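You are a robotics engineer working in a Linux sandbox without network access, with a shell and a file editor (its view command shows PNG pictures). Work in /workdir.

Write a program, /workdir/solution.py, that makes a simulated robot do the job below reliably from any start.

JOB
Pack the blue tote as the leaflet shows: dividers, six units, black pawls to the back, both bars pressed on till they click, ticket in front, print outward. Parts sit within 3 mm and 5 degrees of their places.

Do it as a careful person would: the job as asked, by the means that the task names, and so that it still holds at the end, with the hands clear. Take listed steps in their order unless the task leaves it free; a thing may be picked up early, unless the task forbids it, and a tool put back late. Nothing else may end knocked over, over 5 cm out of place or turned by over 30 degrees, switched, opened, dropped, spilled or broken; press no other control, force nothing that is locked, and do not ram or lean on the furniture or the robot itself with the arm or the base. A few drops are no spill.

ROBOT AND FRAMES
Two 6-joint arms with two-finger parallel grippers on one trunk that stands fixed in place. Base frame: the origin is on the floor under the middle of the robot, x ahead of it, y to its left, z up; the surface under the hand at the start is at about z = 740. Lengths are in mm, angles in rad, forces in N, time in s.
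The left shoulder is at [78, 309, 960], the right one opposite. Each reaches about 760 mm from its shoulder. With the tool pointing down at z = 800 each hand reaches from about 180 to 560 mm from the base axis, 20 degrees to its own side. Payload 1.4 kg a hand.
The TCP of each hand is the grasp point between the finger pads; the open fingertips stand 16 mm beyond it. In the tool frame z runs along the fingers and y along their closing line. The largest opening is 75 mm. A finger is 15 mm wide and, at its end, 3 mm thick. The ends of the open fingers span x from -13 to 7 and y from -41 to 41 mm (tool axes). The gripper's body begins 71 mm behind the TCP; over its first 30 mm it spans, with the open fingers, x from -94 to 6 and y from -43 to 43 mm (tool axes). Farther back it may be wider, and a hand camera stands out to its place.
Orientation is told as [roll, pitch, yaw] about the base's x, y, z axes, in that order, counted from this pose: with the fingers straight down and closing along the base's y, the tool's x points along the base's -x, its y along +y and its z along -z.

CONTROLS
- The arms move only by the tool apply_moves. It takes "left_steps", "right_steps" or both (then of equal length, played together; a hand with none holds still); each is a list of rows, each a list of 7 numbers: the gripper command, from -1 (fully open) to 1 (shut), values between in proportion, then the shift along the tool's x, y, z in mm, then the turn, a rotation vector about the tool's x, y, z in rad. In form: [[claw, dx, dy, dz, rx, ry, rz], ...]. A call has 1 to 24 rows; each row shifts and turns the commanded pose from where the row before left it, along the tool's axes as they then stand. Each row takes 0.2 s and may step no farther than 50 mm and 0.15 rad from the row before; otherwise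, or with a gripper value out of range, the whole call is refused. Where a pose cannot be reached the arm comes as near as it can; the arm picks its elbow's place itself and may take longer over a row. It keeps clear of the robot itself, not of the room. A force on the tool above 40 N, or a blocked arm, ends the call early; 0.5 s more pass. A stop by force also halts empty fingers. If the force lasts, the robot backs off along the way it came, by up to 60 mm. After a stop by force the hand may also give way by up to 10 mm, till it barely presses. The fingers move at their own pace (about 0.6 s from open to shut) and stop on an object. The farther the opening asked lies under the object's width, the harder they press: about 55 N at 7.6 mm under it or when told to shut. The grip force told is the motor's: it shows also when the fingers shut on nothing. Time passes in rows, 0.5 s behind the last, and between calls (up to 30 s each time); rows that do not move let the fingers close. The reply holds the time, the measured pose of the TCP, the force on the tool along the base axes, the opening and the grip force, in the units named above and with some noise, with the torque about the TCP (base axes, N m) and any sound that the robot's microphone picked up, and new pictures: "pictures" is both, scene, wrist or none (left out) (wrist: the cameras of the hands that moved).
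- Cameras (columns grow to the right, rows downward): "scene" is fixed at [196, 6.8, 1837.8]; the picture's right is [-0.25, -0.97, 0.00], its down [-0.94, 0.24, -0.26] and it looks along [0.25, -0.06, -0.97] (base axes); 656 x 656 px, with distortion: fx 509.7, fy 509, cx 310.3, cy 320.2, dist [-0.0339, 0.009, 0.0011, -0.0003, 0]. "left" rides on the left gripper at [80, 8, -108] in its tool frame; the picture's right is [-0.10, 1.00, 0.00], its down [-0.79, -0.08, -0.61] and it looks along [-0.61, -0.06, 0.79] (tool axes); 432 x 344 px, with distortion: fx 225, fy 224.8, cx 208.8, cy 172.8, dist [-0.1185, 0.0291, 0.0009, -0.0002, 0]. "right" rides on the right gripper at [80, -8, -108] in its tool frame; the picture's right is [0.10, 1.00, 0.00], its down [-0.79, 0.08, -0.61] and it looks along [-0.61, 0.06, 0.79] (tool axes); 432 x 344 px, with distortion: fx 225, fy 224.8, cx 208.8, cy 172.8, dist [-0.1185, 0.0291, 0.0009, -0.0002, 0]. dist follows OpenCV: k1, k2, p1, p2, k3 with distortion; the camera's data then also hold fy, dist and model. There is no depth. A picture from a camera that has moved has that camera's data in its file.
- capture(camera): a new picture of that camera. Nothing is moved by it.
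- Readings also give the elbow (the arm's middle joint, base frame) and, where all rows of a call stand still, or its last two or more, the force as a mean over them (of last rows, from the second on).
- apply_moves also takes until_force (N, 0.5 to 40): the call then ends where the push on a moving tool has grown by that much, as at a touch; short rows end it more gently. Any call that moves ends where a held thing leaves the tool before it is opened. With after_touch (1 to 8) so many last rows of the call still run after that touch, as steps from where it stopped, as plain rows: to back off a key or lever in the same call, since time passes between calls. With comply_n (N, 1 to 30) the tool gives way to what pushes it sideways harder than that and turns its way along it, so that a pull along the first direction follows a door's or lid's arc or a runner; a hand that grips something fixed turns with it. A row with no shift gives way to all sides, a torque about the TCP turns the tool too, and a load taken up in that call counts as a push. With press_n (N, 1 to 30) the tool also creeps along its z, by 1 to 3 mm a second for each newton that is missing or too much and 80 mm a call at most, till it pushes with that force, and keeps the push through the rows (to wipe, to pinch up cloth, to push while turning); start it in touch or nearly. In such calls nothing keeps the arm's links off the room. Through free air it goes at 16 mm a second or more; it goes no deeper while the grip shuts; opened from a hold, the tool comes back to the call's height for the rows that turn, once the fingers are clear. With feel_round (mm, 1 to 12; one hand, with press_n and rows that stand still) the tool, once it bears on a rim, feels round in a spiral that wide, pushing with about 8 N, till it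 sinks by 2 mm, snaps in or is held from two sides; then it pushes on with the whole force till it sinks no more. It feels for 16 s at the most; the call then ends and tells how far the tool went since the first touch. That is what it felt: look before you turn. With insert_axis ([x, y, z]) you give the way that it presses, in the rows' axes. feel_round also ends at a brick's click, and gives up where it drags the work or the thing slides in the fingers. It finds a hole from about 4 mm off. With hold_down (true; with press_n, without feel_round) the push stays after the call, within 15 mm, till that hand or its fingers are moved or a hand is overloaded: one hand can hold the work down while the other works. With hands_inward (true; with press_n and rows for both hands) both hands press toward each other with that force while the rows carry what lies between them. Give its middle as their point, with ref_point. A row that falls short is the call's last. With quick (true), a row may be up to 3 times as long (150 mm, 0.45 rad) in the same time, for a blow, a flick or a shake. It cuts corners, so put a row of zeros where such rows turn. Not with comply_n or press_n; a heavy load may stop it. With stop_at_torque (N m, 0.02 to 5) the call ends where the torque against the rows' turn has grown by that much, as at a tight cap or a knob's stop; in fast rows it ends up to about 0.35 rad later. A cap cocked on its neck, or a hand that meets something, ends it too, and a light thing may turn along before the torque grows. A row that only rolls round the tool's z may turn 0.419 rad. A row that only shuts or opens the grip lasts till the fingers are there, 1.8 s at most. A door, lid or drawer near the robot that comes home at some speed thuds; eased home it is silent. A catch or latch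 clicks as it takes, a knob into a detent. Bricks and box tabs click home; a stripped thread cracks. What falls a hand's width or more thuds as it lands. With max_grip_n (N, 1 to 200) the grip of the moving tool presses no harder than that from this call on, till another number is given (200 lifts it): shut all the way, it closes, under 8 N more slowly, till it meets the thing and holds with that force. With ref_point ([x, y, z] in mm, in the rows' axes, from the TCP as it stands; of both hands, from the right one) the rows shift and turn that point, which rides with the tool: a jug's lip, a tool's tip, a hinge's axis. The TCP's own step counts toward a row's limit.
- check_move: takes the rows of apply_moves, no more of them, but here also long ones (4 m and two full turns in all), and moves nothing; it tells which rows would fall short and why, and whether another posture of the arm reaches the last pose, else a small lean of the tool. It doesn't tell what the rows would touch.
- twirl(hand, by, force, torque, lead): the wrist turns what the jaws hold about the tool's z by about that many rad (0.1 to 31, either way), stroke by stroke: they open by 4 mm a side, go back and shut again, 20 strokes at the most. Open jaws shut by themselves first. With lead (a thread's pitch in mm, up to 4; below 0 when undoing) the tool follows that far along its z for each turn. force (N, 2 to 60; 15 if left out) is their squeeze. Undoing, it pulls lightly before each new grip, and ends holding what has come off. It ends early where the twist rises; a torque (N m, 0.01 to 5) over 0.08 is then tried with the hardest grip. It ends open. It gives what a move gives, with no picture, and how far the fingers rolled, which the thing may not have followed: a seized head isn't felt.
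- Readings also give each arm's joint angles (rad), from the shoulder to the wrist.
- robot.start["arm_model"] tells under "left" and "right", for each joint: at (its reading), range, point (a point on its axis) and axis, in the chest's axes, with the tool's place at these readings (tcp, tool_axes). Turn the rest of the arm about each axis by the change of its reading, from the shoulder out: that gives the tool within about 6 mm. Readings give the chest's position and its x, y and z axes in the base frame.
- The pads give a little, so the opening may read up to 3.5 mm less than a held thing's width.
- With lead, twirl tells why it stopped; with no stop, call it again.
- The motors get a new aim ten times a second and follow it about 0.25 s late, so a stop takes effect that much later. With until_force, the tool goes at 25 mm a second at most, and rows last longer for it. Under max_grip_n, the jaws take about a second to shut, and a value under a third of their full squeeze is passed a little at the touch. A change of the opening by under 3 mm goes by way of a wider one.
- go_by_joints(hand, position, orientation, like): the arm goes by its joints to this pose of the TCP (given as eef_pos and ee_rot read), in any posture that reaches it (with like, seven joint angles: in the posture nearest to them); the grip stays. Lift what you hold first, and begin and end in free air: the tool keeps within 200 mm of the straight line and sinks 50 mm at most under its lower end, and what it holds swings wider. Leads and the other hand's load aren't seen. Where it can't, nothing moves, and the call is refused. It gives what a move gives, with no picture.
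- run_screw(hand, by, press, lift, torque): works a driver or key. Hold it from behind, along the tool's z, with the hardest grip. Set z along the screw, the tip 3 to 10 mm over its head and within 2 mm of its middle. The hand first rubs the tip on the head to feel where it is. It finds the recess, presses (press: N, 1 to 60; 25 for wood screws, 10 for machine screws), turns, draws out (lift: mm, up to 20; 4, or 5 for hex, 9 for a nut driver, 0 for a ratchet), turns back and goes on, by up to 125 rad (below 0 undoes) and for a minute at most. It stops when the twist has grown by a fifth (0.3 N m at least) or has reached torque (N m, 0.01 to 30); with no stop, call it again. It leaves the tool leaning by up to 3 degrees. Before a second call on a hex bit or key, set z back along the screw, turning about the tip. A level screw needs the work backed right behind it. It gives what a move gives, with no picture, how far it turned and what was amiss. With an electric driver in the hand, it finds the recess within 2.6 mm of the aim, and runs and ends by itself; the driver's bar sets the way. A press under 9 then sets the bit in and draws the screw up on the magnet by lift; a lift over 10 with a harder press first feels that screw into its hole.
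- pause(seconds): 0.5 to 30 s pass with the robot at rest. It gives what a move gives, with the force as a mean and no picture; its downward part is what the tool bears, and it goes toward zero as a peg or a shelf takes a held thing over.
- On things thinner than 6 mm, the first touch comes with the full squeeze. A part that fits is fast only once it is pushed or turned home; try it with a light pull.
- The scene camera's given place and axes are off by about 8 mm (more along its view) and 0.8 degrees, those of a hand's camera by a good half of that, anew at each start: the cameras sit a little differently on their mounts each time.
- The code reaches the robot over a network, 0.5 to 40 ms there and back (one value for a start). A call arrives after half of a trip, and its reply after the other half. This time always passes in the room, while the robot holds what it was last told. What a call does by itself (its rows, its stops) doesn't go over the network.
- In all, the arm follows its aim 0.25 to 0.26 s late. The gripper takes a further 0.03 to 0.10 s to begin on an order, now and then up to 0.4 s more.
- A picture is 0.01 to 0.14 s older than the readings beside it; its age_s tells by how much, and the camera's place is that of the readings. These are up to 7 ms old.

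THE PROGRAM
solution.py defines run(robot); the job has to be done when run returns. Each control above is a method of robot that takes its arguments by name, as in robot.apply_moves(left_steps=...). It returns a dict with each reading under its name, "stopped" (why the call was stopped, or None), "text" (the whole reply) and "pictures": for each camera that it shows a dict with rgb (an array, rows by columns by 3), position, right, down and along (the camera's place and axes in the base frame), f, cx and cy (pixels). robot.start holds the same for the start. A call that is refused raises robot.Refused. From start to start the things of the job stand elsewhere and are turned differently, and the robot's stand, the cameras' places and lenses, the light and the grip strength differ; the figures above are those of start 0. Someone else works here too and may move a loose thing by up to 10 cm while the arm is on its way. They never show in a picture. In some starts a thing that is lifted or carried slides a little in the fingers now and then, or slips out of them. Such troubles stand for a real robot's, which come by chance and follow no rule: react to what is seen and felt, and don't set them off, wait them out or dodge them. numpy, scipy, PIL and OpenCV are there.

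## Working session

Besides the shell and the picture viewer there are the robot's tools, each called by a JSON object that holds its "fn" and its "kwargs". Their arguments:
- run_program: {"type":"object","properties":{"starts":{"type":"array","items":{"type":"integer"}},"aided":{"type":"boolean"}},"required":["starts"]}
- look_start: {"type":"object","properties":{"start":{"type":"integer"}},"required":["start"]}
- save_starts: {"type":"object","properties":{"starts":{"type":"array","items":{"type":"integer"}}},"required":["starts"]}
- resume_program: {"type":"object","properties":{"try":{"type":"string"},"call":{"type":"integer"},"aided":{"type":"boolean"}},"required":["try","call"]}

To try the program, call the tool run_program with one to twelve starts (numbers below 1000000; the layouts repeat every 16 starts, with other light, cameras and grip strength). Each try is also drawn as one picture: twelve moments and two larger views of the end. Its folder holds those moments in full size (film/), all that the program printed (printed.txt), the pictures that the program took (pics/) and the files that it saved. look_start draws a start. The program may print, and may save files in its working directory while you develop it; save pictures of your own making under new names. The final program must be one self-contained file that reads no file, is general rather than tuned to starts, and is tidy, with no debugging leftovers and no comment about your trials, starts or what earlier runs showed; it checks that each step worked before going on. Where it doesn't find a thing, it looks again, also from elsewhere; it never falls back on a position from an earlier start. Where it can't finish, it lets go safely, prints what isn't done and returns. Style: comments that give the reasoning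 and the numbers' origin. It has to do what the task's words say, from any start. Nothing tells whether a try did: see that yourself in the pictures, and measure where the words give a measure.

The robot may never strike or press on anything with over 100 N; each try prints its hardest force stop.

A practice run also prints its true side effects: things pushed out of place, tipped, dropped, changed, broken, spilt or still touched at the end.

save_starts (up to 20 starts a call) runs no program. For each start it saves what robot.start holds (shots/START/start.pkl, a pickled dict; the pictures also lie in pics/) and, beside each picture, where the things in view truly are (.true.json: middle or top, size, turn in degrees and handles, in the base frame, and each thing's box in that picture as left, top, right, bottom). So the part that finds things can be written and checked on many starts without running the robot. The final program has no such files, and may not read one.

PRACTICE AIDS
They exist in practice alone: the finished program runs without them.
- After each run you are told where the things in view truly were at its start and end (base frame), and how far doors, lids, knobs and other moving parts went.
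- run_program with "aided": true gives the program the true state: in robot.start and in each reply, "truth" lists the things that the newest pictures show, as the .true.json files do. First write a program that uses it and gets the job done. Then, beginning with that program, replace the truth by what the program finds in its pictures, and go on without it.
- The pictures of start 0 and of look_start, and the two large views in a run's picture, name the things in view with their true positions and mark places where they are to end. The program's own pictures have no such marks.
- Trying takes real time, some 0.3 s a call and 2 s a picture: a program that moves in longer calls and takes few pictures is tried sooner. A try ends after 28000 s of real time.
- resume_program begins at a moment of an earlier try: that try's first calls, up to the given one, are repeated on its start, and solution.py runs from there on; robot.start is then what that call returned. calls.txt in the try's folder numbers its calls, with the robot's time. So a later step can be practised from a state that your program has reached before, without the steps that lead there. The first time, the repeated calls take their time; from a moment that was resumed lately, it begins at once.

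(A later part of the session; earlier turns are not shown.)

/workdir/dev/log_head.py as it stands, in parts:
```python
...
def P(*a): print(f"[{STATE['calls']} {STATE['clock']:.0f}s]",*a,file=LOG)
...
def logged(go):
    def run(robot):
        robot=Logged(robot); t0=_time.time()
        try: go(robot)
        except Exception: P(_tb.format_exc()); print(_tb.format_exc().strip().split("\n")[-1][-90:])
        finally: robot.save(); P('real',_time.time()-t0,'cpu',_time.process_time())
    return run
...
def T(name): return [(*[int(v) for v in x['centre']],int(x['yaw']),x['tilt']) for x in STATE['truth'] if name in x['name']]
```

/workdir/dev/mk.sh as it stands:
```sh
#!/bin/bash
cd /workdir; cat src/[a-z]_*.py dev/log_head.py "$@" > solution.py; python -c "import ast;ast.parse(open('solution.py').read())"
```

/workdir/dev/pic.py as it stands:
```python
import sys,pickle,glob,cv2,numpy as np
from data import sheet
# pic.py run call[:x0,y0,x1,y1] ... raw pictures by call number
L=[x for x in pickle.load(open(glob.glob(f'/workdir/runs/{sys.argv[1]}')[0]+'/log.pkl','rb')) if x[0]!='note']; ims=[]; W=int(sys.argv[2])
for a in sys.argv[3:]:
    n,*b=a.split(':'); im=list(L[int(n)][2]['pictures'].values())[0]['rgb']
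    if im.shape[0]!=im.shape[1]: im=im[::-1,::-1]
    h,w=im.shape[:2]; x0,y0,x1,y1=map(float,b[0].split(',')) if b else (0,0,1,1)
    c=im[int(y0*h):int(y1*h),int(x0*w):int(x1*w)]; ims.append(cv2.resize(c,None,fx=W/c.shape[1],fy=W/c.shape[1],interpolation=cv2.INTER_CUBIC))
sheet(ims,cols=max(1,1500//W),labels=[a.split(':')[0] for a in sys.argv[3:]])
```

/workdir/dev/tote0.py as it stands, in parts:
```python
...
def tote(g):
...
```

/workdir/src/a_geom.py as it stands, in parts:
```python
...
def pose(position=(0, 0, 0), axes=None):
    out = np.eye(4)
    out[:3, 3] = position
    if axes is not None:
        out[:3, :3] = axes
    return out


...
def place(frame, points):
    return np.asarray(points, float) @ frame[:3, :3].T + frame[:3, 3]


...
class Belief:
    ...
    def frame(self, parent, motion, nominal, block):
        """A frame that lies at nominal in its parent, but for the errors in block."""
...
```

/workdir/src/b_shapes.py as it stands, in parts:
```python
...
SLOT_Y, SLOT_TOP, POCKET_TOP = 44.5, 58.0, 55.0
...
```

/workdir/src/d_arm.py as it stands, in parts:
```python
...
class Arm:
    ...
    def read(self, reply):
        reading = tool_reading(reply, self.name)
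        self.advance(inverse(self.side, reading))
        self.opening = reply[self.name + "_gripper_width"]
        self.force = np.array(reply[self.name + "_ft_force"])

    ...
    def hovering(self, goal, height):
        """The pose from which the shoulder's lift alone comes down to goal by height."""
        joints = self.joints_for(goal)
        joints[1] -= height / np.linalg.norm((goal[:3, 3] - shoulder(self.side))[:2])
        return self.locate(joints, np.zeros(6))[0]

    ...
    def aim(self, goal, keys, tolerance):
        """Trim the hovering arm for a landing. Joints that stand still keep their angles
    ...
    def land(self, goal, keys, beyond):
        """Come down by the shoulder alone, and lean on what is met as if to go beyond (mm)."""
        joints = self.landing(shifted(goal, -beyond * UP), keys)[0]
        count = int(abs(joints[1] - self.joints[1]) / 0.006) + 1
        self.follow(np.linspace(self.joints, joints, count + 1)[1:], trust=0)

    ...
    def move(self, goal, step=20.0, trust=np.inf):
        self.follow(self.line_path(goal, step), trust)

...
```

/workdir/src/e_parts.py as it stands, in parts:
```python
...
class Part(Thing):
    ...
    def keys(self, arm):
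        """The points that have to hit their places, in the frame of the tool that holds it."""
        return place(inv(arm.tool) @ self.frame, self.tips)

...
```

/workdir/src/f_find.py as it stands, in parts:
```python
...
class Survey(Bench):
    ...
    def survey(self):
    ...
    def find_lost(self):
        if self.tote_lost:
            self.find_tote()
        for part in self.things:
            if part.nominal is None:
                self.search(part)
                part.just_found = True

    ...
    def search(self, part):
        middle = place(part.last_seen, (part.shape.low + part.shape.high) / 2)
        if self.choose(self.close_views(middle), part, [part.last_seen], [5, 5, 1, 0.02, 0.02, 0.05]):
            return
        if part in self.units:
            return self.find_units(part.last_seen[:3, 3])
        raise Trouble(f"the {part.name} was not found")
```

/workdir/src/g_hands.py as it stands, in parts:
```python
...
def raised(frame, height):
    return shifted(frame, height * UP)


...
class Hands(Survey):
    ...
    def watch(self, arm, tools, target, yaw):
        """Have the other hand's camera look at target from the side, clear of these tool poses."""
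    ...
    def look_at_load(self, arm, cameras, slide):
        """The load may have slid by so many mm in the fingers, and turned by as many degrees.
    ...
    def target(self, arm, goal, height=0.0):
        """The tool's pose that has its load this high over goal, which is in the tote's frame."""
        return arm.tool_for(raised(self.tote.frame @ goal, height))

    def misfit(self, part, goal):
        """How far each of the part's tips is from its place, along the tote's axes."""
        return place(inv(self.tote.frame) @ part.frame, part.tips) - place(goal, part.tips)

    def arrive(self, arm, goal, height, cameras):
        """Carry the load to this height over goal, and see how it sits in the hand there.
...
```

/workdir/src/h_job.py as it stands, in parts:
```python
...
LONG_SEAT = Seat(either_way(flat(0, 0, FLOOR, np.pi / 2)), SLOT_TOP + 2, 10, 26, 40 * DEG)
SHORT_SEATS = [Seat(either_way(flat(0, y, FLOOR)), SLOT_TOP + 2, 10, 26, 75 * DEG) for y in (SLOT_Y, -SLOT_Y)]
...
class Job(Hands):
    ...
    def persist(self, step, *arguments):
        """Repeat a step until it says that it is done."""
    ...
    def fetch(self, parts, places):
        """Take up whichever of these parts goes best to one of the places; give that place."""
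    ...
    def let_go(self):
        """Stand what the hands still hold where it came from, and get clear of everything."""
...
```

View /workdir/v/a.png

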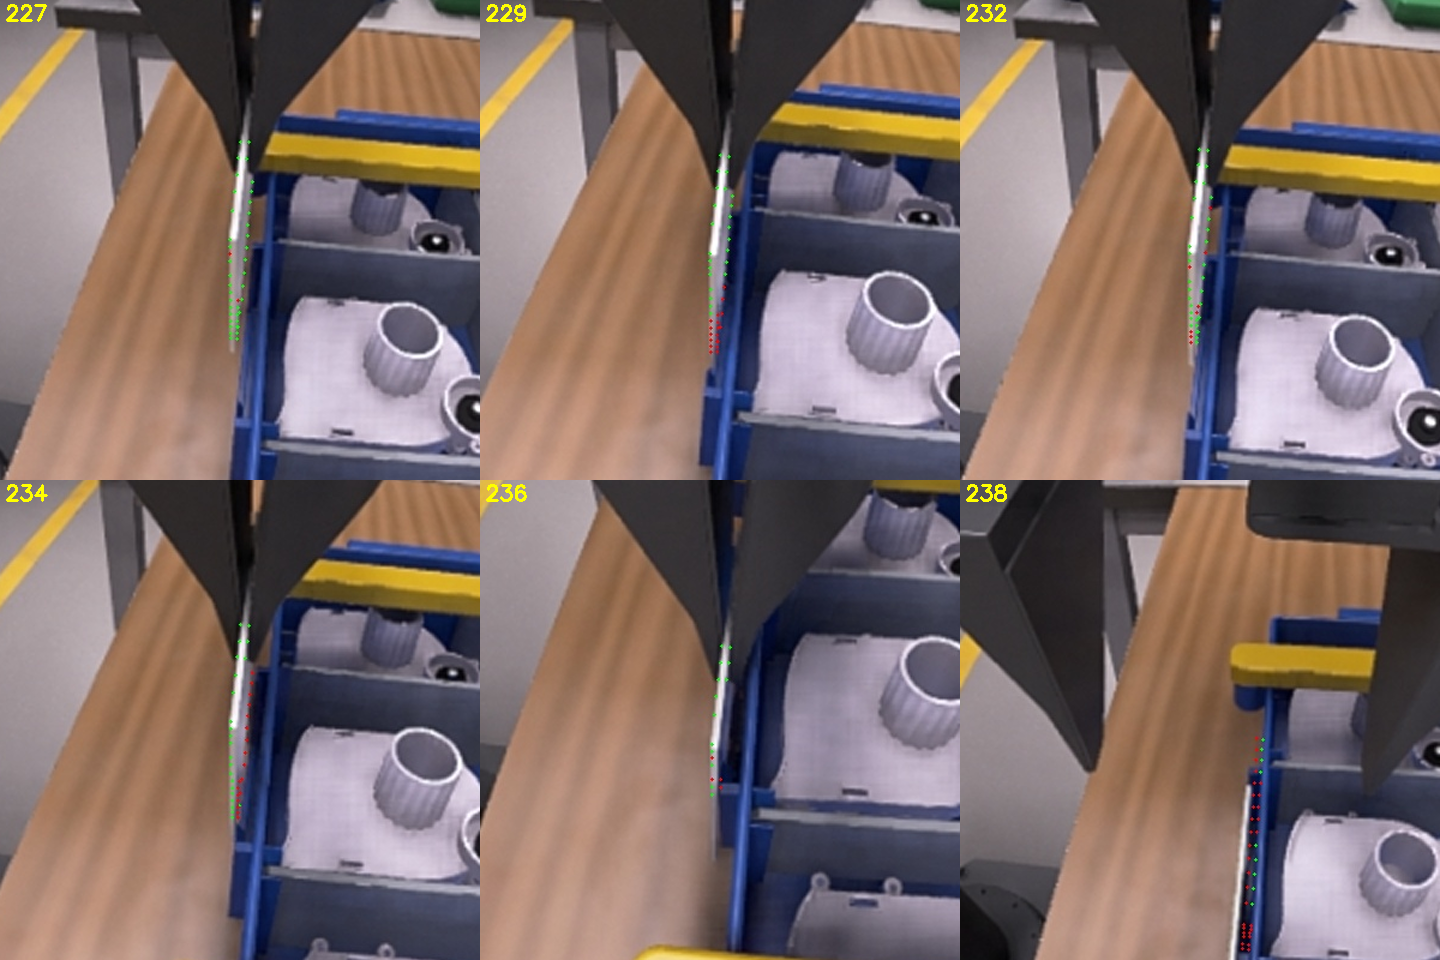

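```bash
cd /workdir; sed -n '/PICK.*long/,/PICK.*unit/p' runs/029_start47/log.txt | grep -v "see#.*True.*divider" | cut -c1-175 | head -120
```

```text
[42 98s] PICK right long divider [ 489.2 -204.2] 0 tip [-10.    0.   31.2] lean 30
[46 119s] see#30 True long:0.75 tote:0.78 rack:0.96 doubt 3.1 [0.8 0.7 0.4] r[ 0.1 -0.1  0.2]
[48 122s]   move right by [  1.4  -0.5 -43.4] err [-1.7 -1.  -0.5] r[-0.1  0.2 -0. ] F [-0.9 -0.8  0. ] 
[49 122s] see#31 True long:0.81 tote:0.90 rack:1.00 doubt 1.4 [ 0.4 -0.   0.4] r[ 0.1 -0.1 -0.2]
[50 125s]   move right by [  3.5   1.5 -28.3] err [ 0.2 -0.5  1.1] r[ 0.   0.1 -0.2] F [-0.8  0.2 -0.1] 
[50 125s]   aim True in 0: 0.6 -> [ 0.3  0.6 -0.   0.  -0.2  0.1]
[51 126s]   land 0 err [-0.6 -0.5 -0.5] F [ 1.1 -0.1 -1.1] 
[53 130s]   move right by [ 0.  0. 78.] err [-0.6 -0.3 -2.4] r[0.  0.2 0. ] F [ 0.5 -0.1 -0.6] 
[53 130s]   width 1.9
[59 143s] see#32 True tote:0.82 doubt 1.5 [-0.7 -0.7 -0.6] r[ 0.1  0.1 -0. ]
[59 143s] see#33 True tote:0.77 doubt 2.0 [1.2 0.7 0.7] r[ 0.  -0.1  0. ]
[59 143s] see#34 True long:0.87 doubt 4.3 [ 0.1 -1.6  1.1] r[0.5 0.  0.1]
[59 143s] see#35 True long:0.88 doubt 2.8 [ 0.  -0.  -0.1] r[ 0. -0. -0.]
[59 143s]   load True [-0.8 -3.6 80.3] r[ 0.4  0.6 90. ] inhand [ 0.9 -0.  -1.6 -0.  -0.5 -0. ]
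[60 146s]   move right by [  1.8   4.6 -10.9] err [-1.3 -0.6 -1. ] r[-0.1  0.3 -0.1] F [1.4 1.1 0.8] 
[62 146s] see#36 True tote:0.77 doubt 0.8 [-0.   0.  -0.1] r[ 0.1 -0.  -0. ]
[62 146s] see#37 True tote:0.78 doubt 1.1 [ 0.3 -0.2 -0. ] r[-0.1 -0.  -0. ]
[62 146s] see#38 True long:0.81 doubt 1.4 [0.1 0.6 0.2] r[0. 0. 0.]
[62 146s] see#39 True long:0.88 doubt 0.9 [ 0.  -0.  -0.1] r[ 0.1 -0.  -0. ]
[62 146s]   load True [ 1.6  2.2 69.5] r[ 0.2 -0.8 90. ] inhand [ 0.2 -0.  -1.5 -0.  -0.6 -0. ]
[65 150s]   aim True in 3: 0.6 -> [ 0.5 -0.4  0.   0.4 -0.4 -0.   0.1 -0.2 -0. ]
[66 152s]   land 1 err [-0.6  0.4  0.1 -0.4  0.4  0. ] F [-3.2 -2.4  0.3] 
[67 154s]   move right by [ 0.5 -0.4 -5. ] err [-0.8 -0.7 -1.7] r[ 0.1 -0.2 -0.1] F [ 0.2  0.6 -0.3] 
[68 156s]   move right by [ 0.8  0.7 -5. ] err [ 3.4  3.2 -0.6] r[ 0.2 -0.4  0.1] F [ 5.2  3.4 -0.9] 
[69 157s]   move right by [-3.4 -3.2  0.1] err [2.9 2.8 0.3] r[ 0.4 -0.7  0. ] F [ 1.1  2.7 -0.6] 
[70 159s]   move right by [-2.9 -2.8 -4.9] err [2.7 1.7 1.7] r[ 0.6 -0.7 -0. ] F [-0.8 -1.9 -1.2] 
[71 160s]   move right by [-2.7 -1.7  0.2] err [ 1.4  0.7 -2. ] r[ 0.2 -0.2 -0. ] F [7.3 5.8 0.3] 
[72 162s]   move right by [-1.4 -0.7 -5. ] err [0.3 0.1 3.1] r[ 0.3 -0.3 -0. ] F [-2.7 -1.9 -0.4] 
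[73 164s]   move right by [-0.3 -0.1 -4.9] err [0.5 0.5 4.6] r[ 0.1 -0.2  0. ] F [-3.9 -2.5 -0.9] 
[74 166s]   move right by [-0.5 -0.5 -7. ] err [0.1 1.4 4.7] r[0.6 0.  0.2] F [-7.7 -4.6 -3. ] 
[74 166s]   lowered True 30.0 [-0.2  1.8 36.   0.4  1.8 33.8] F [-7.7 -4.6 -3. ]
[75 167s]   move right by [-0.1 -1.4  0.2] err [-0.1  1.2  0.4] r[0.5 0.1 0.1] F [-4.9 -3.1 -1.9] 
[76 169s]   move right by [  0.1  -1.2 -13.8] err [ 1.5  1.8 11.7] r[ 0.7 -0.3  0. ] F [1.  0.1 2.7] 
[76 169s]   lowered False -5 [ 1.7  2.3 34.6  1.7  2.3 31.9] F [1.  0.1 2.7]
[78 169s] see#40 True tote:0.79 doubt 0.8 [0.9 0.8 0. ] r[ 0.1  0.  -0.2]
[78 169s] see#41 True tote:0.72 doubt 1.2 [-0.2 -0.9 -1.3] r[-0.2  0.1  0. ]
[78 169s] see#42 True long:0.79 doubt 1.8 [0.  0.2 0.9] r[-0.2  0.  -0. ]
[78 169s] see#43 True long:0.85 doubt 1.0 [ 0.   0.2 -0.5] r[0.3 0.  0. ]
[78 169s]   load True [ 1.6  3.1 39.5] r[ 0.7 -0.8 90.3] inhand [-0.3 -0.1 -1.6 -0.1 -0.6 -0.1]
[79 172s]   move right by [ 0.   0.  47.4] err [ -8.1  -6.6 -17.9] r[-2.2  2.7 -0.1] F [-4.8 -3.6 -6.3] 
[79 172s] TROUBLE the long divider does not go in
[80 175s]   move right by [ 0.  0. 50.] err [-1.9 -3.2 14.8] r[ 1.  -2.2 -0.2] F [-10.7  -6.4  -3.9] 
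[86 181s] see#44 False tote:0.02 doubt 1.1 [ 0. -0. -0.] r[-0. -0.  0.]
[86 181s] see#45 False tote:0.10 doubt 1.3 [-0. -0.  0.] r[ 0. -0.  0.]
[86 181s] see#46 False tote:0.26 doubt 4.4 [ 0. -0. -0.] r[-0. -0.  0.]
[86 181s] see#47 False tote:0.30 doubt 4.8 [-0. -0.  0.] r[ 0. -0.  0.]
[86 181s] see#48 True tote:0.83 doubt 21.9 [-21.8 -16.5   3. ] r[ 0.6 -1.6  1. ]
[86 181s] see#49 True tote:0.88 doubt 2.6 [-1.8 -0.4 -3.2] r[-0.3  1.8 -0.2]
[86 181s] see#50 True long:0.85 doubt 4.5 [ 0.1  0.9 -1.6] r[ 0.3 -0.   0. ]
[86 181s] see#51 True long:0.92 doubt 1.1 [-0.  -0.1  0.5] r[-0.2 -0.1 -0.1]
[86 181s]   load True [ 29.8  21.7 100.2] r[-0.7 -2.5 88.8] inhand [-0.6 -0.1 -0.3  0.  -0.7 -0. ]
[87 186s]   move right by [-26.1 -19.8 -30.4] err [-0.7 -0.9 -1.2] r[-0.2 -0.  -0.1] F [-1.7 -2.2 -2.1] 
[89 186s] see#52 True tote:0.86 doubt 0.8 [ 0.1 -0.1  0.2] r[-0.  -0.1 -0. ]
[89 186s] see#53 True tote:0.67 doubt 1.3 [-0.8 -0.4 -0.2] r[-0.1  0.1 -0. ]
[89 186s] see#54 True long:0.87 doubt 1.5 [0.1 0.9 0.7] r[-0.2 -0.   0. ]
[89 186s] see#55 True long:0.91 doubt 0.8 [ 0.   0.  -0.2] r[ 0.1 -0.   0. ]
[89 186s]   load True [ 3.6  2.2 69.2] r[-0.4 -0.9 90.1] inhand [-1.4 -0.1 -0.1  0.  -0.6 -0. ]
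[92 190s]   aim True in 3: 1.6 -> [ 0.3  0.5  0.2  0.2  0.5 -0.2  0.3 -0.3 -0. ]
[93 192s]   land 1 err [3.4 1.7 5.  3.4 1.7 4.8] F [-2.4 -1.2 -1.8] 
[94 194s]   move right by [-1.6 -0.5  4.5] err [1.1 0.6 1.2] r[ 0.  -0.2  0. ] F [2.6 0.6 0.5] 
[96 194s] see#56 True tote:0.89 doubt 0.8 [ 0.1 -0.1  0.1] r[ 0. -0. -0.]
[96 194s] see#57 True tote:0.81 doubt 1.1 [-0.2  0.2  0. ] r[ 0.1 -0.  -0. ]
[96 194s] see#58 True long:0.87 doubt 1.4 [-0.  -0.3  0.4] r[-0.3 -0.  -0. ]
[96 194s] see#59 True long:0.91 doubt 0.8 [ 0.   0.1 -0.3] r[0.2 0.  0. ]
[96 194s]   load True [ 4.4  2.2 70.8] r[-0.4 -1.  90.1] inhand [-1.2 -0.1 -0.2  0.  -0.5 -0. ]
[101 201s]   aim True in 5: 2.1 -> [ 0.   0.1  0.1 -0.4  0.1 -0.1  0.1 -0.2 -0.1]
[102 203s]   land 1 err [-0.3 -0.1 -3.4  0.2 -0.1 -2.3] F [ 0.6  0.9 -0.7] 
[103 205s]   move right by [-0.3  0.1 -5.1] err [-0.4  0.6  0.9] r[ 0.   0.1 -0.1] F [ 2.   0.9 -0.1] 
[104 206s]   move right by [ 0.4 -0.6  0. ] err [-0.3  0.5 -0.1] r[ 0.   0.1 -0.1] F [ 0.8  0.9 -0.4] 
[105 208s]   move right by [ 0.3 -0.5 -5. ] err [-1.5 -0.7 -4.7] r[-0.2  0.3  0.1] F [-2.9 -1.4 -1.3] 
[106 210s]   move right by [ 1.5  0.7 -0.1] err [-0.1 -0.3  0.3] r[-0.   0.  -0.1] F [ 2.1  0.  -0.7] 
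[107 212s]   move right by [ 0.1  0.3 -5. ] err [-0.2 -0.4  0.8] r[ 0.   0.  -0.1] F [-0.5 -0.8 -0.4] 
[108 213s]   move right by [ 0.2  0.4 -5.3] err [-0.2  0.2 -0.1] r[ 0.2 -0.1  0. ] F [-3.8 -1.9 -0.4] 
[108 213s]   lowered True 30.0 [-0.1  0.5 30.2 -0.1  0.5 29.6] F [-3.8 -1.9 -0.4]
[109 215s]   move right by [  0.2  -0.2 -13.9] err [-0.8  0.7  1.6] r[-0.1  0.1  0.1] F [ 0.4  1.5 -0.2] 
[110 217s]   move right by [  0.8  -0.7 -14. ] err [-0.3  0.2  1.3] r[-0.   0.1  0. ] F [ 0.3 -0.4 -0.5] 
[111 219s]   move right by [ 0.3 -0.2 -9.9] err [-0.3  0.2  4.5] r[-0.1  0.2  0. ] F [ 1.3 -0.2  3.1] 
[111 219s]   lowered True -5 [-0.5  0.1 -0.7 -0.3  0.1 -0.3] F [ 1.3 -0.2  3.1]
[113 219s] see#60 True tote:0.85 doubt 0.8 [0.1 0.1 0. ] r[-0. -0.  0.]
[113 219s] see#61 True tote:0.60 doubt 1.2 [-0.3 -0.3 -0.4] r[-0.1  0.1 -0. ]
[113 219s] see#62 True long:0.74 doubt 1.8 [ 0.1 -0.5  1.1] r[-0.4 -0.   0. ]
[113 219s] see#63 True long:0.76 doubt 1.0 [-0.  -0.  -0.5] r[0.2 0.  0. ]
[113 219s]   load True [0.7 0.1 5.1] r[ 0.   0.2 90.1] inhand [-1.2 -0.1 -0.9  0.  -0.4 -0. ]
[115 223s]   move right by [ 0.  0. 55.] err [ 1.1  1.2 -2.7] r[ 0.1 -0.2 -0.1] F [-2.8 -2.  -0.5] 
[118 224s] see#64 True tote:0.87 doubt 0.8 [-0.   0.1 -0. ] r[-0. -0.  0.]
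[118 224s] see#65 True tote:0.72 doubt 1.1 [ 0.1 -0.4 -0.1] r[-0.   0.  -0.1]
[118 224s] see#66 True long:0.74 doubt 1.5 [ 0.3 -0.   1.6] r[-0.4  0.3  0. ]
[118 224s] see#67 True long:0.89 doubt 2.3 [ 0.5 -0.1 -0.4] r[ 0.1 -0.1  0.1]
[118 224s] INSERTED True
[118 224s] TRUTH long divider [480.0, 47.0, 769.0] 91.0 0 [744.0, 794.0] tote ([480.0, 47.0], -89.0) | est [ 0.7 -0.1  5.3] r[-0.   0.4 90.1]
[118 224s] PICK right short divider [ 526.7 -181.4] 1 tip [-20.    0.   31.2] lean 30
[122 232s] see#68 True short:0.60 tote:0.86 rack:0.93 doubt 3.0 [ 0.9 -2.6  0.5] r[ 0.1 -0.1 -2. ]
[124 235s]   move right by [ -0.4  -4.2 -43.4] err [0.9 1.5 1.2] r[ 0.1 -0.1  0.1] F [ 0.7  0.7 -0.3] 
[125 235s] see#69 False short:0.46 tote:0.82 rack:1.00 doubt 1.8 [0. 0. 0.] r[-0. -0.  0.]
[125 235s] see#70 True short:0.48 doubt 2.7 [1.3 0.1 0.1] r[-0.   0.   0.1]
[126 238s]   move right by [  2.6  -0.8 -29.9] err [-0.3 -0.2  0.5] r[-0.1  0.   0. ] F [-0.5 -0.9  0.5] 
[126 238s]   aim True in 0: 0.5 -> [ 0.5  0.3 -0.   0.1 -0.1 -0. ]
[127 240s]   land 0 err [-0.5 -0.9  0.1] F [ 0.3  0.9 -0.7] 
[129 243s]   move right by [ 0.  0. 78.] err [-0.2 -0.3 -1.6] r[-0.   0.2 -0. ] F [-0.4 -0.5 -0.6] 
[129 243s]   width 1.9
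[135 254s] see#71 True tote:0.79 doubt 1.3 [ 0.7 -1.   1. ] r[-0.1 -0.1 -0.1]
[135 254s] see#72 True tote:0.77 doubt 1.6 [-0.9 -0.5 -0.1] r[-0.1  0.1 -0.1]
[135 254s] see#73 True short:0.84 doubt 3.1 [-0.9 -0.1  2. ] r[0.  0.2 0. ]
[135 254s] see#74 True short:0.79 doubt 2.4 [ 0.  -0.1 -0.3] r[ 0.1 -0.2  0.1]
[135 254s]   load True [ 0.9 44.5 87. ] r[ 0.4 -0.1  0.2] inhand [-0.1 -0.1 -1.9 -0.1  0.  -0. ]
[136 257s]   move right by [  0.4   1.9 -17.5] err [-0.8 -0.9 -2.9] r[-0.3  0.3  0. ] F [ 0.3  1.  -1. ] 
[138 257s] see#75 True tote:0.79 doubt 0.6 [ 0.  -0.1  0. ] r[-0. -0. -0.]
[138 257s] see#76 True tote:0.75 doubt 1.9 [-0.1  0.3  0.1] r[-0. -0.  0.]
[138 257s] see#77 True short:0.86 doubt 1.1 [-0.8 -0.   0.4] r[ 0.  0. -0.]
[138 257s] see#78 True short:0.80 doubt 0.6 [ 0.2 -0.  -0.2] r[-0.  -0.1 -0. ]
[138 257s]   load True [-0.2 45.  66.1] r[ 0.6 -0.3  0. ] inhand [ 0.4 -0.2 -2.4 -0.1 -0.1 -0. ]
[139 259s]   aim True in 1: 1.3 -> [-0.5 -0.1 -0.1 -0.5 -0.4  0.1 -0.3  0.1  0.1]
[140 261s]   land 1 err [ 0.1 -0.3 -2.4  0.1 -0.2 -2.4] F [-1.9 -1.8 -0.8] 
[141 262s]   move right by [-0.   0.4 -5. ] err [ 0.8 -0.1 -0.7] r[-0.  -0.1 -0. ] F [-2.6 -2.7 -2.3] 
[142 264s]   move right by [-0.8  0.1  0. ] err [1.4 0.1 0.3] r[ 0.  -0.1 -0.1] F [-1.4 -1.5 -0.6] 
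[143 266s]   move right by [-1.4 -0.1 -5. ] err [1.8 0.9 2.4] r[ 0.2 -0.3 -0.2] F [ 1.2  0.2 -0.8] 
[144 267s]   move right by [-1.8 -0.9  0.1] err [1.1 1.1 0.4] r[ 0.1 -0.3 -0.1] F [ 2.1  3.  -0.7] 
[145 269s]   move right by [-1.1 -1.1 -4.9] err [ 1.2  0.6 -0.1] r[ 0.3 -0.4  0. ] F [ 0.9  2.  -0.3] 
[146 271s]   move right by [-1.2 -0.6  0.2] err [ 1.1  0.8 -0.1] r[ 0.3 -0.4 -0. ] F [ 3.4  3.8 -0.2] 
[147 272s]   move right by [-1.1 -0.8 -4.8] err [1.2 1.1 2.8] r[ 0.3 -0.4 -0. ] F [3.2 3.7 0.3] 
```

```bash
cd /workdir; cat > dev/an6.py <<'E'
import re,sys,glob,numpy as np
V=lambda s:np.array(s.split(),float)
for d in sorted(glob.glob(f'/workdir/runs/{sys.argv[1]}')):
    L=open(d+'/log.txt').read().split('\n'); name=None; seq=None; z=0
    for l in L:
        m=re.search(r'PICK (\w+) (\w+).* lean (-?\d+)',l)
        if m: arm,name,lean=m.groups()
        if name not in('long','short'): continue
        k=0 if name=='long' else 1
        m=re.search(r'land 1 err \[(.*?)\]',l)
        if m: e=V(m[1]); seq=[f'L{e[k]:+.1f}/{e[3+k]:+.1f}@{e[2]:.0f}']; z=(e[2]+e[5])/2; continue
        if seq is None: continue
        m=re.search(r'move \w+ by \[(.*?)\] err \[(.*?)\]',l)
        if m:
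            b,e=V(m[1]),V(m[2]); z+=b[2]+e[2]
            if b[2]<-2 and z>-24 and len(seq)<7: seq.append(f'{e[k]:+.1f}({e[1-k]:+.0f})@{z:.0f}')
        if 'INSERTED' in l or 'TROUBLE' in l:
            print(d[-2:],name[0],arm[0],lean,'OK  ' if 'True' in l else 'FAIL',' '.join(seq)); seq=None
E
python dev/an6.py '029_*'
```

```text
40 l r 30 FAIL L-0.1/+0.3@-1 +0.5(-0)@-7 -0.1(-0)@-18 +0.6(+0)@-24
40 l l 15 OK   L+0.1/-0.1@-0 +0.3(-0)@-7 +0.5(-0)@-12 +0.5(-0)@-16 +0.9(-0)@-21
40 s r 35 FAIL L+0.1/-0.2@1 +0.7(+0)@-5 +0.9(+1)@-13 +1.2(+1)@-9 +0.7(+1)@-14 +1.0(+0)@-15 +0.8(+1)@-16
40 s r 35 FAIL L+1.1/+0.9@4 -1.7(-1)@-4 -1.8(-1)@-13 -2.3(-1)@-20
40 s r 35 FAIL L+0.6/+0.8@1 -0.4(-0)@-7 +1.1(+1)@-12 +1.3(+2)@-16 +0.9(+1)@-18 +1.0(+1)@-17 +0.7(+2)@-18
40 s r 35 OK   L+0.3/-0.3@-6 -0.4(-0)@-11 +0.0(-0)@-14 -0.1(-0)@-21
40 s r 20 FAIL L-0.1/-0.5@2 +1.6(+0)@-4 +1.7(+2)@-7 +0.9(+1)@-10 +0.5(+1)@-13 +0.8(+1)@-16 +0.3(+0)@-22
40 s r 20 OK   L-0.9/-0.6@-2 -0.2(+0)@-7 +0.0(+1)@-11 -0.2(-0)@-16 +0.7(+1)@-20
41 l r 35 OK   L-0.4/-0.4@1 -0.3(-0)@-5 +0.5(+0)@-9 -0.2(-0)@-17 -0.4(-0)@-22 +0.3(+0)@-23
41 s r 30 OK   L+0.4/+0.6@2 +1.5(+2)@1 -0.3(-0)@-9 +0.4(+1)@-9 +0.7(+2)@-16 -0.6(-1)@-24
41 s r 20 OK   L+0.1/-0.2@-1 -0.5(-0)@-8 +0.6(+1)@-11 +0.2(+1)@-16 +0.2(+1)@-19
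42 l r 45 OK   L+0.1/+0.1@2 -1.3(-0)@-4 -1.2(+0)@-10 -0.7(-0)@-15
42 s r 45 OK   L+0.7/+0.6@2 -0.9(-0)@-7 -1.0(-1)@-15 -0.9(-0)@-22 -0.1(-0)@-23
42 s r 30 OK   L-0.4/-0.4@0 -0.5(-0)@-5 +0.1(+0)@-11 +0.5(-0)@-17 +0.3(+1)@-21
43 l r 40 OK   L-0.3/-0.2@0 -0.6(-0)@-5 +0.6(-0)@-10 +0.6(-0)@-17
43 s r 35 OK   L-0.4/-0.2@-3 +0.3(-0)@-7 -0.1(-0)@-12 -0.0(-0)@-17 -0.3(-0)@-23
43 s r 25 OK   L+0.6/+0.3@1 +0.4(+0)@-4 -0.2(-0)@-9 +0.1(+1)@-11 -0.1(+0)@-17 +0.0(-0)@-23
44 l r 10 FAIL L-1.4/-0.9@-2 -0.3(-0)@-9 +0.3(+0)@-14 +0.2(+0)@-18 +0.1(+0)@-22
44 l r 10 OK   L-1.8/-1.5@-6 -0.2(-0)@-13 -0.5(-1)@-20
44 s r 20 OK   L+0.7/+0.6@-2 +0.2(-1)@-10 -0.3(-1)@-16 +0.1(-0)@-20 +0.0(-0)@-23
44 s r 10 OK   L-0.5/-0.3@-2 +0.5(+1)@-9 +1.1(+2)@-10 +0.6(+1)@-13 +0.0(+1)@-20
45 l r 20 OK   L-0.7/-0.5@-4 -0.1(-1)@-11 -0.6(-0)@-19 +0.8(+0)@-22
45 s l 20 FAIL L+0.1/+0.2@-4 -0.3(-0)@-7 -0.5(+0)@-12 -0.1(+0)@-18 -1.2(+3)@-22
45 s l 20 OK   L+0.3/+0.0@-1 +0.5(-0)@-5 -0.7(+1)@-9 +0.2(-1)@-15 -0.1(+1)@-19 -0.0(+0)@-23
45 s r 20 OK   L+0.9/+1.3@5 -1.5(-1)@-4 +0.9(+0)@-8 +0.2(-0)@-15 -0.1(-0)@-22
46 l r 35 OK   L+0.4/+1.1@0 +0.4(-0)@-1 +0.8(+0)@-3 -1.1(-0)@-7 +0.4(-0)@-12 +0.4(-0)@-16 -0.1(-0)@-23
46 s r 25 OK   L-0.9/-0.5@-2 -0.4(-1)@-9 +0.2(-0)@-14 +0.1(-0)@-19
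46 s r 20 OK   L+0.1/-0.1@-3 +0.1(+0)@-8 -0.0(+0)@-12 +0.5(+2)@-15 +0.0(-0)@-21
47 l r 30 FAIL L-0.6/-0.4@0 -0.8(-1)@-7 +3.4(+3)@-12 +2.7(+2)@-15 +0.3(+0)@-19 +0.5(+0)@-19 +0.1(+1)@-21
47 l r 30 OK   L-0.3/+0.2@-3 -0.4(+1)@-7 -1.5(-1)@-17 -0.2(-0)@-21
47 s r 30 FAIL L-0.3/-0.2@-2 -0.1(+1)@-8 +0.9(+2)@-10 +0.6(+1)@-15 +1.1(+1)@-17 +0.9(+2)@-17 +0.9(+1)@-19
47 s r 30 OK   L+0.4/+0.1@0 +0.0(-0)@-3 -0.5(+1)@-7 -0.2(+0)@-12 -0.1(-1)@-19 +0.1(-1)@-24
47 s r 15 OK   L-0.1/-0.4@-4 -0.4(-0)@-9 -0.6(-1)@-14 +0.0(-2)@-21
48 l r 30 OK   L-0.7/-0.7@-2 -1.5(-1)@-14 -0.0(-1)@-23
48 s r 20 OK   L+0.5/+0.1@-2 +0.6(+1)@-7 +0.0(+1)@-13 +0.5(+1)@-14 -0.6(+0)@-17 -0.0(+0)@-19
48 s r 20 OK   L-0.1/-0.3@-3 -0.2(+1)@-6 -0.1(+0)@-12 +0.4(+0)@-15 +1.0(+1)@-18
49 l r 15 OK   L-0.4/-0.8@-1 -0.8(-1)@-7 +0.2(+1)@-11 +0.2(+0)@-14 -0.5(-0)@-19
49 s r 20 FAIL L+0.1/+0.2@0 -0.7(-1)@-6 +0.5(+0)@-11 +0.6(+0)@-15 -0.2(-0)@-21
49 s r 20 OK   L-0.4/-0.1@-1 -0.0(+0)@-7 -0.3(-0)@-11 -0.3(+0)@-18
49 s r 15 OK   L-0.4/-0.5@-1 -0.0(+0)@-6 -0.2(-0)@-13 +0.1(-1)@-17 +0.1(-0)@-21
50 l r 15 OK   L-0.1/-0.0@-1 +0.2(+0)@-6 +0.6(+0)@-13 +0.2(+0)@-19 +0.6(+0)@-23
50 s r 20 FAIL L+0.3/+0.4@1 +1.0(+1)@-4 +0.8(+1)@-9 +1.2(+1)@-13 +1.1(+1)@-16 +1.2(+2)@-18 +1.1(+2)@-20
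50 s r 20 OK   L+0.1/-0.4@-1 -0.0(-0)@-6 +0.0(-0)@-12 +0.2(+0)@-15 +0.4(+0)@-21
50 s r 15 OK   L-0.0/+0.3@1 +0.4(+2)@-4 -0.0(+0)@-10 -0.4(-0)@-16 -0.6(-1)@-22
51 l r 35 OK   L+0.3/+0.3@2 -1.3(-1)@-6 -0.3(-0)@-14 -1.3(-0)@-23
51 s r 25 OK   L+0.6/+0.3@2 +1.0(+2)@-1 -0.4(-0)@-8 -0.4(-0)@-16 -0.8(-1)@-21 -0.4(-0)@-22 +0.1(+1)@-24
51 s r 20 OK   L+0.3/+0.2@-2 -0.3(-0)@-9 +0.1(-0)@-16 -0.1(-0)@-21
```

```bash
cd /workdir; sed -n '/PICK.*short/,/TROUBLE/p' runs/029_start50/log.txt | grep -E "load|TROUBLE|lowered" | head -8 | cut -c1-150;  sed -n '/PICK.*short/,/TROUBLE/p' runs/029_start49/log.txt | grep -E "load|TROUBLE|lowered" | head -8| cut -c1-150; sed -n '/PICK.*long/,/TROUBLE/p' runs/029_start44/log.txt | grep -E "load|TROUBLE|lowered" | head -8| cut -c1-150; sed -n '/PICK.*long/,/INSERTED/p' runs/029_start40/log.txt | grep -E "load|TROUBLE|lowered|TRUTH|INS" | head -8| cut -c1-150; grep -A1 "INSERTED False" runs/029_start40/log.txt
```

```text
[113 249s]   load True [-2.  45.3 85.6] r[-0.   0.6  0.3] inhand [-0.9 -0.1 -1.5 -0.1  0.1 -0.1]
[116 252s]   load True [ 3.7 46.5 72.3] r[ 0.7 -1.  -0.2] inhand [-1.3 -0.1 -1.3 -0.1  0.  -0.1]
[127 266s]   load True [-1.1 45.3 69.4] r[ 0.4 -0.4  0.1] inhand [-0.8 -0.1 -1.8 -0.1  0.2 -0.1]
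[145 297s]   lowered False 30.0 [ 2.   1.4 37.5  2.   1.5 35.6] F [-0.4 -0.7  0.8]
[147 297s]   load True [ 3.5 45.2 41.9] r[ 0.3 -0.8 -0.2] inhand [-1.5 -0.1 -2.  -0.1 -0.  -0. ]
[148 300s] TROUBLE the short divider does not go in
[197 365s]   load True [ -0.7 -41.1  79.8] r[ 0.2 -3.5  0.4] inhand [-0.9 -0.1  4.9 -0.  -3.9  0. ]
[200 368s]   load True [  3.4 -44.8  70. ] r[ 0.3 -1.2 -0.4] inhand [-1.  -0.1  4.9  0.  -4.   0. ]
[106 218s]   load True [-0.9 42.1 86.7] r[0.  0.7 0.4] inhand [ 0.5 -0.1 -1.7 -0.1  0.5 -0.1]
[109 221s]   load True [-0.9 46.3 67.5] r[ 0.5 -0.5 -0.1] inhand [ 1.6 -0.2 -2.1 -0.1  0.6 -0.1]
[120 239s]   lowered True 30.0 [-0.8 -0.7 28.3 -0.8 -0.6 28.8] F [-0.6 -0.6 -0.3]
[123 245s]   lowered True -5 [0.4 0.  2.3 0.4 0.3 1.5] F [-1.7 -2.4  2.7]
[125 245s]   load True [ 1.1 44.9  7. ] r[ 0.3 -0.7 -0.1] inhand [ 1.1 -0.2 -2.7 -0.2  0.2 -0.1]
[126 249s] TROUBLE the short divider does not go in
[174 312s]   load True [ -0.9 -44.6  86.3] r[0.2 0.6 0.3] inhand [ 1.4 -0.2 -1.8 -0.2  1.  -0.1]
[177 315s]   load True [  1.9 -44.   67.8] r[ 0.4 -1.4 -0.2] inhand [ 1.  -0.3 -0.9 -0.1  0.3 -0. ]
[63 150s]   load True [-0.3 -3.6 83.1] r[-0.1  0.  90.1] inhand [ 1.9  0.   0.8  0.  -0.2 -0. ]
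[66 152s]   load True [ 2.   2.8 69.9] r[ 0.1 -1.5 89.9] inhand [ 1.4  0.   0.1 -0.  -0.4  0. ]
[75 168s]   lowered True 30.0 [-0.1 -0.2 28.9 -0.2 -0.2 28.7] F [4.3 2.6 0.3]
[78 174s]   lowered True -5 [0.8 0.7 1.8 1.  0.7 1. ] F [-5.6 -4.7  0.5]
[80 174s]   load True [1.  0.8 8.1] r[-0.4  0.  90.1] inhand [ 1.  -0.1 -1.2 -0.1  0.2 -0. ]
[81 178s] TROUBLE the long divider does not go in
[61 149s]   load True [-4.  -1.9 78.5] r[ 0.5  1.3 90. ] inhand [-2.6 -0.  -0.5  0.1 -0.4  0.1]
[64 151s]   load True [ 0.8  0.3 68.9] r[-0.2 -0.7 89.9] inhand [-3.5 -0.  -0.9 -0.  -0.4  0.2]
[73 167s]   lowered True 30.0 [ 0.2 -0.2 29.2 -0.1 -0.2 29.2] F [ 1.  -0.1 -1. ]
[76 173s]   lowered True -5 [1.7 0.6 1.  1.5 0.6 0.2] F [0.1 0.3 2.2]
[78 173s]   load True [1.  0.3 4.9] r[-0.1 -0.3 90. ] inhand [-3.1 -0.1 -0.5 -0.  -0.2  0.2]
[83 178s] INSERTED False
[101 212s]   load True [-1.6  2.4 80.1] r[ 0.8  0.2 90.1] inhand [1.8 0.  2.5 0.  0.8 0. ]
[104 214s]   load True [ 0.7 -2.4 69.1] r[-1.5 -0.2 89.8] inhand [ 0.8 -0.   2.6  0.   0.5  0. ]
[83 178s] INSERTED False
[83 178s] TRUTH long divider [502.0, 66.0, 769.0] 90.0 0 [744.0, 794.0] tote ([502.0, 65.0], -90.0) | est [0.3 0.3 7.1] r[-0.4  0.5 90.1]
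```

```bash
cd /workdir/dev; python pic.py 029_start50 740 115:0.1,0.25,0.9,0.8 146:0.1,0.25,0.9,0.8 147:0.2,0.1,0.8,0.7 126:0.1,0.25,0.9,0.8
```

```text
(no output)
```

View /workdir/v/a.png

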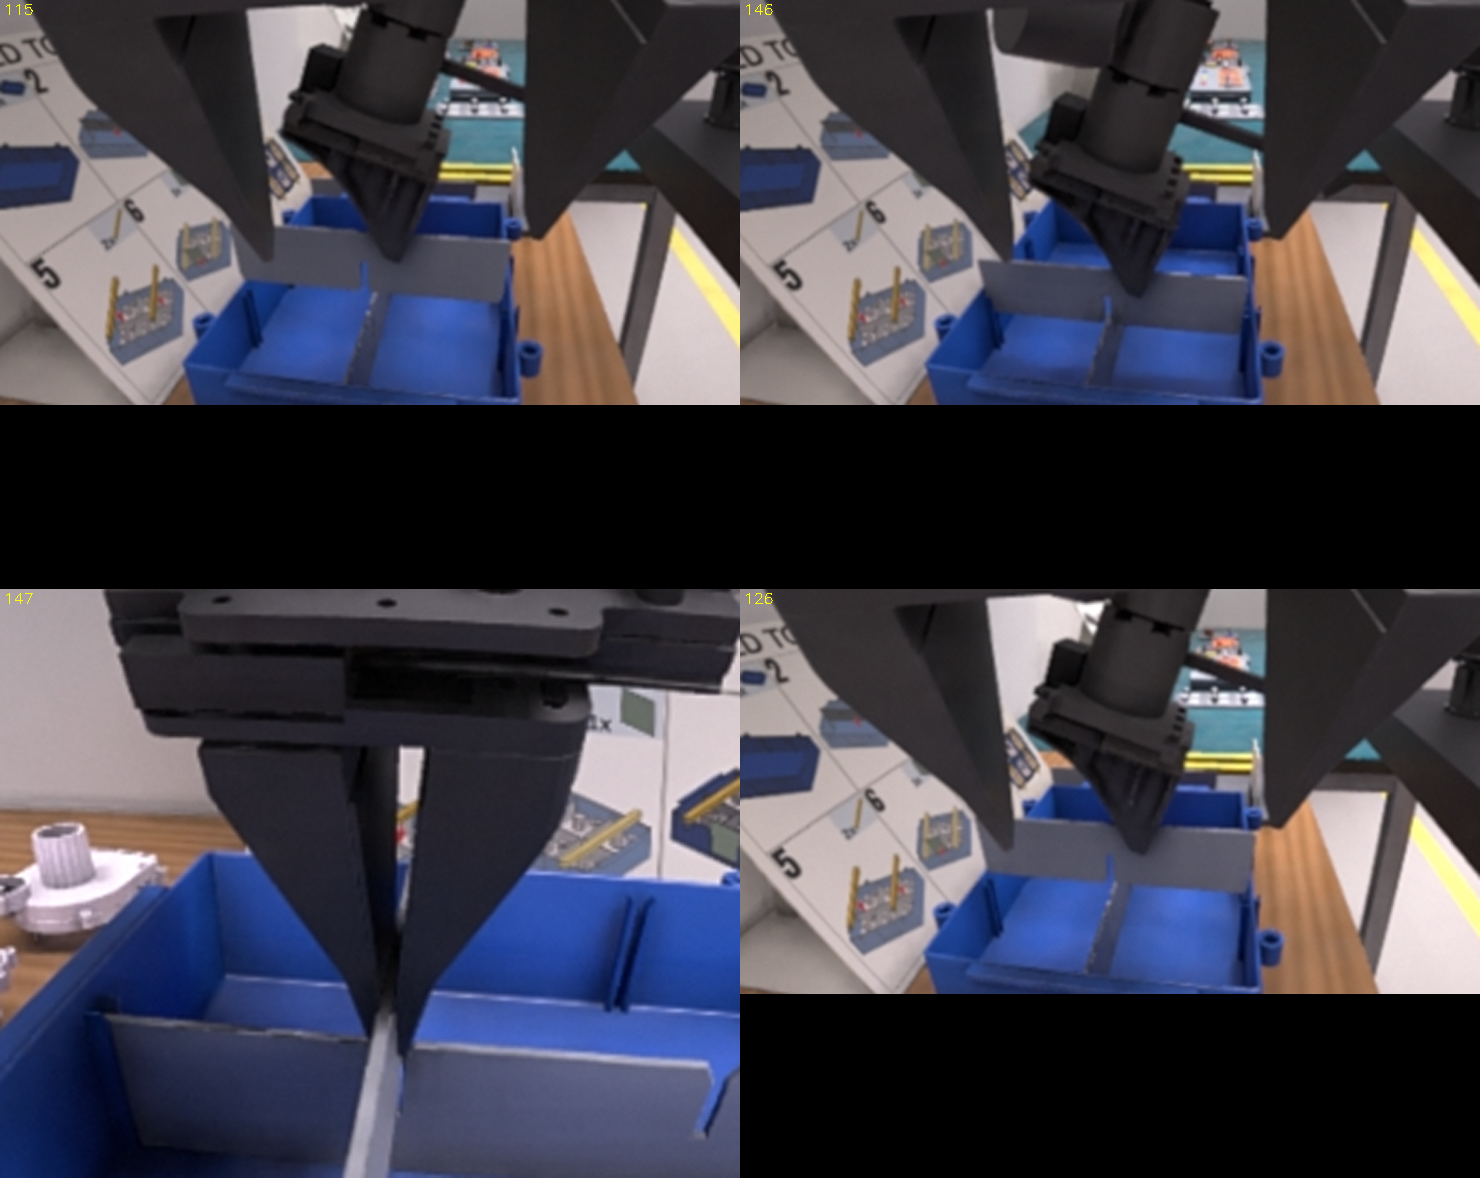

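```bash
cd /workdir/dev; cat > x4.py <<'E'
def trial(j,arm,goal,cameras,off,along=0):
    part=arm.held; entry=SLOT_TOP+2-goal[2,3]; aim=goal@pose((along,off,0))
    j.arrive(arm,raised(aim,entry),25,cameras)
    at=raised(aim,entry-12)
    arm.move(arm.hovering(j.target(arm,at),14),10); j.look_at_load(arm,cameras,1.0)
    arm.aim(j.target(arm,at),part.keys(arm),0.4)
    out=[]; tool=j.target(arm,at); keys=part.keys(arm); k=0 if part is j.long else 1
    for b in (-6,-3,0,3,6,9):
        arm.land(tool,keys,b); m=j.misfit(part,goal)
        out.append(f'{-12-b}:{m[0,2]-entry:.1f}/{m[1,2]-entry:.1f}({m[:,k].mean():+.1f},{m[:,1-k].mean():+.1f})')
    j.look_at_load(arm,cameras,1.0); m=j.misfit(part,goal)
    P('X',part.name[0],off,' '.join(out),'seen',(m-(0,0,entry)).ravel(),T('tote'))
    arm.move(raised(arm.tool,45),8,trust=0)
def go(robot):
    j=Job(robot); j.survey(); j.find_lost()
    for parts,seat in (([j.long],LONG_SEAT),(j.shorts,SHORT_SEATS[1])):
        arm,goal=j.fetch(parts,seat.places); entry=seat.entry-goal[2,3]
        tools=[j.target(arm,goal,h) for h in (0,entry,entry+25)]
        cameras=j.watch(arm,tools,place(j.tote.frame@goal,(0,0,entry)),seat.watch_yaw*arm.side)
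        for off in (0,3.5,-3.5,2.5,-2.5,1.7,-1.7,1,-1):
            try: trial(j,arm,goal,cameras,off)
            except Trouble as e: P('X trouble',e)
        j.persist(j.insert,parts,seat)
    j.let_go()
run=logged(go)
E
./mk.sh dev/x4.py
```

```text
(no output)
```

{"fn": "run_program", "kwargs": {"starts": [2,12], "aided": true}}

```text
start 2: the program ran to its end; ended at 723 s after 490 calls; force stops 0; side effects: none; picture: runs/030_start2/film.png
truly, at the start (base frame, mm): long divider middle [440.0, -303.0, 777.0], turned 0.0 degrees; short divider middle [475.0, -227.0, 777.0], turned 0.0 degrees; short divider middle [475.0, -250.0, 777.0], turned -1.0 degrees; finished ratchet unit middle [341.0, 177.0, 767.0], turned -12.0 degrees; finished ratchet unit middle [354.0, 287.0, 767.0], turned -1.0 degrees; finished ratchet unit middle [470.0, 197.0, 767.0], turned -179.0 degrees; finished ratchet unit middle [472.0, 302.0, 767.0], turned -4.0 degrees; finished ratchet unit middle [604.0, 193.0, 767.0], turned -3.0 degrees; finished ratchet unit middle [605.0, 304.0, 767.0], turned 168.0 degrees; lot ticket middle [328.0, -248.0, 789.0], turned -90.0 degrees; yellow stacking bar middle [440.0, -341.0, 753.0], turned -90.0 degrees; yellow stacking bar middle [440.0, -381.0, 753.0], turned -90.0 degrees; blue tote middle [452.0, -35.0, 772.0], turned -90.0 degrees; leaflet middle [697.0, -107.0, 873.0], turned -89.0 degrees; folded blue t-shirt middle [319.0, 553.0, 769.0], turned -89.0 degrees
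truly, at the end (base frame, mm): long divider middle [453.0, -35.0, 769.0], turned 90.0 degrees; short divider middle [475.0, -227.0, 777.0], turned 0.0 degrees; short divider middle [453.0, -79.0, 769.0], turned 1.0 degrees; finished ratchet unit middle [341.0, 177.0, 767.0], turned -12.0 degrees; finished ratchet unit middle [354.0, 287.0, 767.0], turned -1.0 degrees; finished ratchet unit middle [470.0, 197.0, 767.0], turned -179.0 degrees; finished ratchet unit middle [472.0, 302.0, 767.0], turned -4.0 degrees; finished ratchet unit middle [604.0, 193.0, 767.0], turned -3.0 degrees; finished ratchet unit middle [605.0, 304.0, 767.0], turned 168.0 degrees; lot ticket middle [328.0, -248.0, 789.0], turned -90.0 degrees; yellow stacking bar middle [440.0, -341.0, 753.0], turned -90.0 degrees; yellow stacking bar middle [440.0, -381.0, 753.0], turned -90.0 degrees; folded blue t-shirt middle [319.0, 553.0, 769.0], turned -89.0 degrees; folded blue t-shirt middle [326.0, 556.0, 749.0], turned -91.0 degrees; jack board middle [304.0, -767.0, 755.0], turned -90.0 degrees; jack board middle [370.0, -767.0, 755.0], turned -90.0 degrees

start 12: the program ran to its end; ended at 668 s after 477 calls; force stops 0; side effects: none; picture: runs/030_start12/film.png
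truly, at the start (base frame, mm): long divider middle [440.0, -253.0, 777.0], turned 0.0 degrees; short divider middle [467.0, -188.0, 777.0], turned -4.0 degrees; short divider middle [475.0, -215.0, 777.0], turned 0.0 degrees; finished ratchet unit middle [335.0, 234.0, 767.0], turned 15.0 degrees; finished ratchet unit middle [333.0, 351.0, 767.0], turned 3.0 degrees; finished ratchet unit middle [472.0, 226.0, 767.0], turned -173.0 degrees; finished ratchet unit middle [463.0, 363.0, 767.0], turned 5.0 degrees; finished ratchet unit middle [587.0, 237.0, 767.0], turned 0.0 degrees; finished ratchet unit middle [619.0, 344.0, 767.0], turned -178.0 degrees; lot ticket middle [328.0, -198.0, 789.0], turned -90.0 degrees; yellow stacking bar middle [440.0, -291.0, 753.0], turned -90.0 degrees; yellow stacking bar middle [440.0, -331.0, 753.0], turned -90.0 degrees; blue tote middle [452.0, 15.0, 772.0], turned -90.0 degrees; folded blue t-shirt middle [318.0, 603.0, 769.0], turned -89.0 degrees; folded blue t-shirt middle [325.0, 606.0, 749.0], turned -91.0 degrees; leaflet middle [692.0, -25.0, 873.0], turned -90.0 degrees
truly, at the end (base frame, mm): long divider middle [442.0, 9.0, 769.0], turned 90.0 degrees; short divider middle [467.0, -188.0, 777.0], turned -4.0 degrees; short divider middle [442.0, -35.0, 769.0], turned 0.0 degrees; finished ratchet unit middle [335.0, 234.0, 767.0], turned 15.0 degrees; finished ratchet unit middle [333.0, 351.0, 767.0], turned 3.0 degrees; finished ratchet unit middle [472.0, 226.0, 767.0], turned -173.0 degrees; finished ratchet unit middle [463.0, 363.0, 767.0], turned 5.0 degrees; finished ratchet unit middle [587.0, 237.0, 767.0], turned 0.0 degrees; finished ratchet unit middle [619.0, 344.0, 767.0], turned -178.0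 degrees; lot ticket middle [328.0, -198.0, 789.0], turned -90.0 degrees; yellow stacking bar middle [440.0, -291.0, 753.0], turned -90.0 degrees; yellow stacking bar middle [440.0, -331.0, 753.0], turned -90.0 degrees; folded blue t-shirt middle [318.0, 603.0, 769.0], turned -89.0 degrees; folded blue t-shirt middle [325.0, 606.0, 749.0], turned -91.0 degrees; jack board middle [304.0, -717.0, 755.0], turned -90.0 degrees; jack board middle [370.0, -717.0, 755.0], turned -90.0 degrees
```

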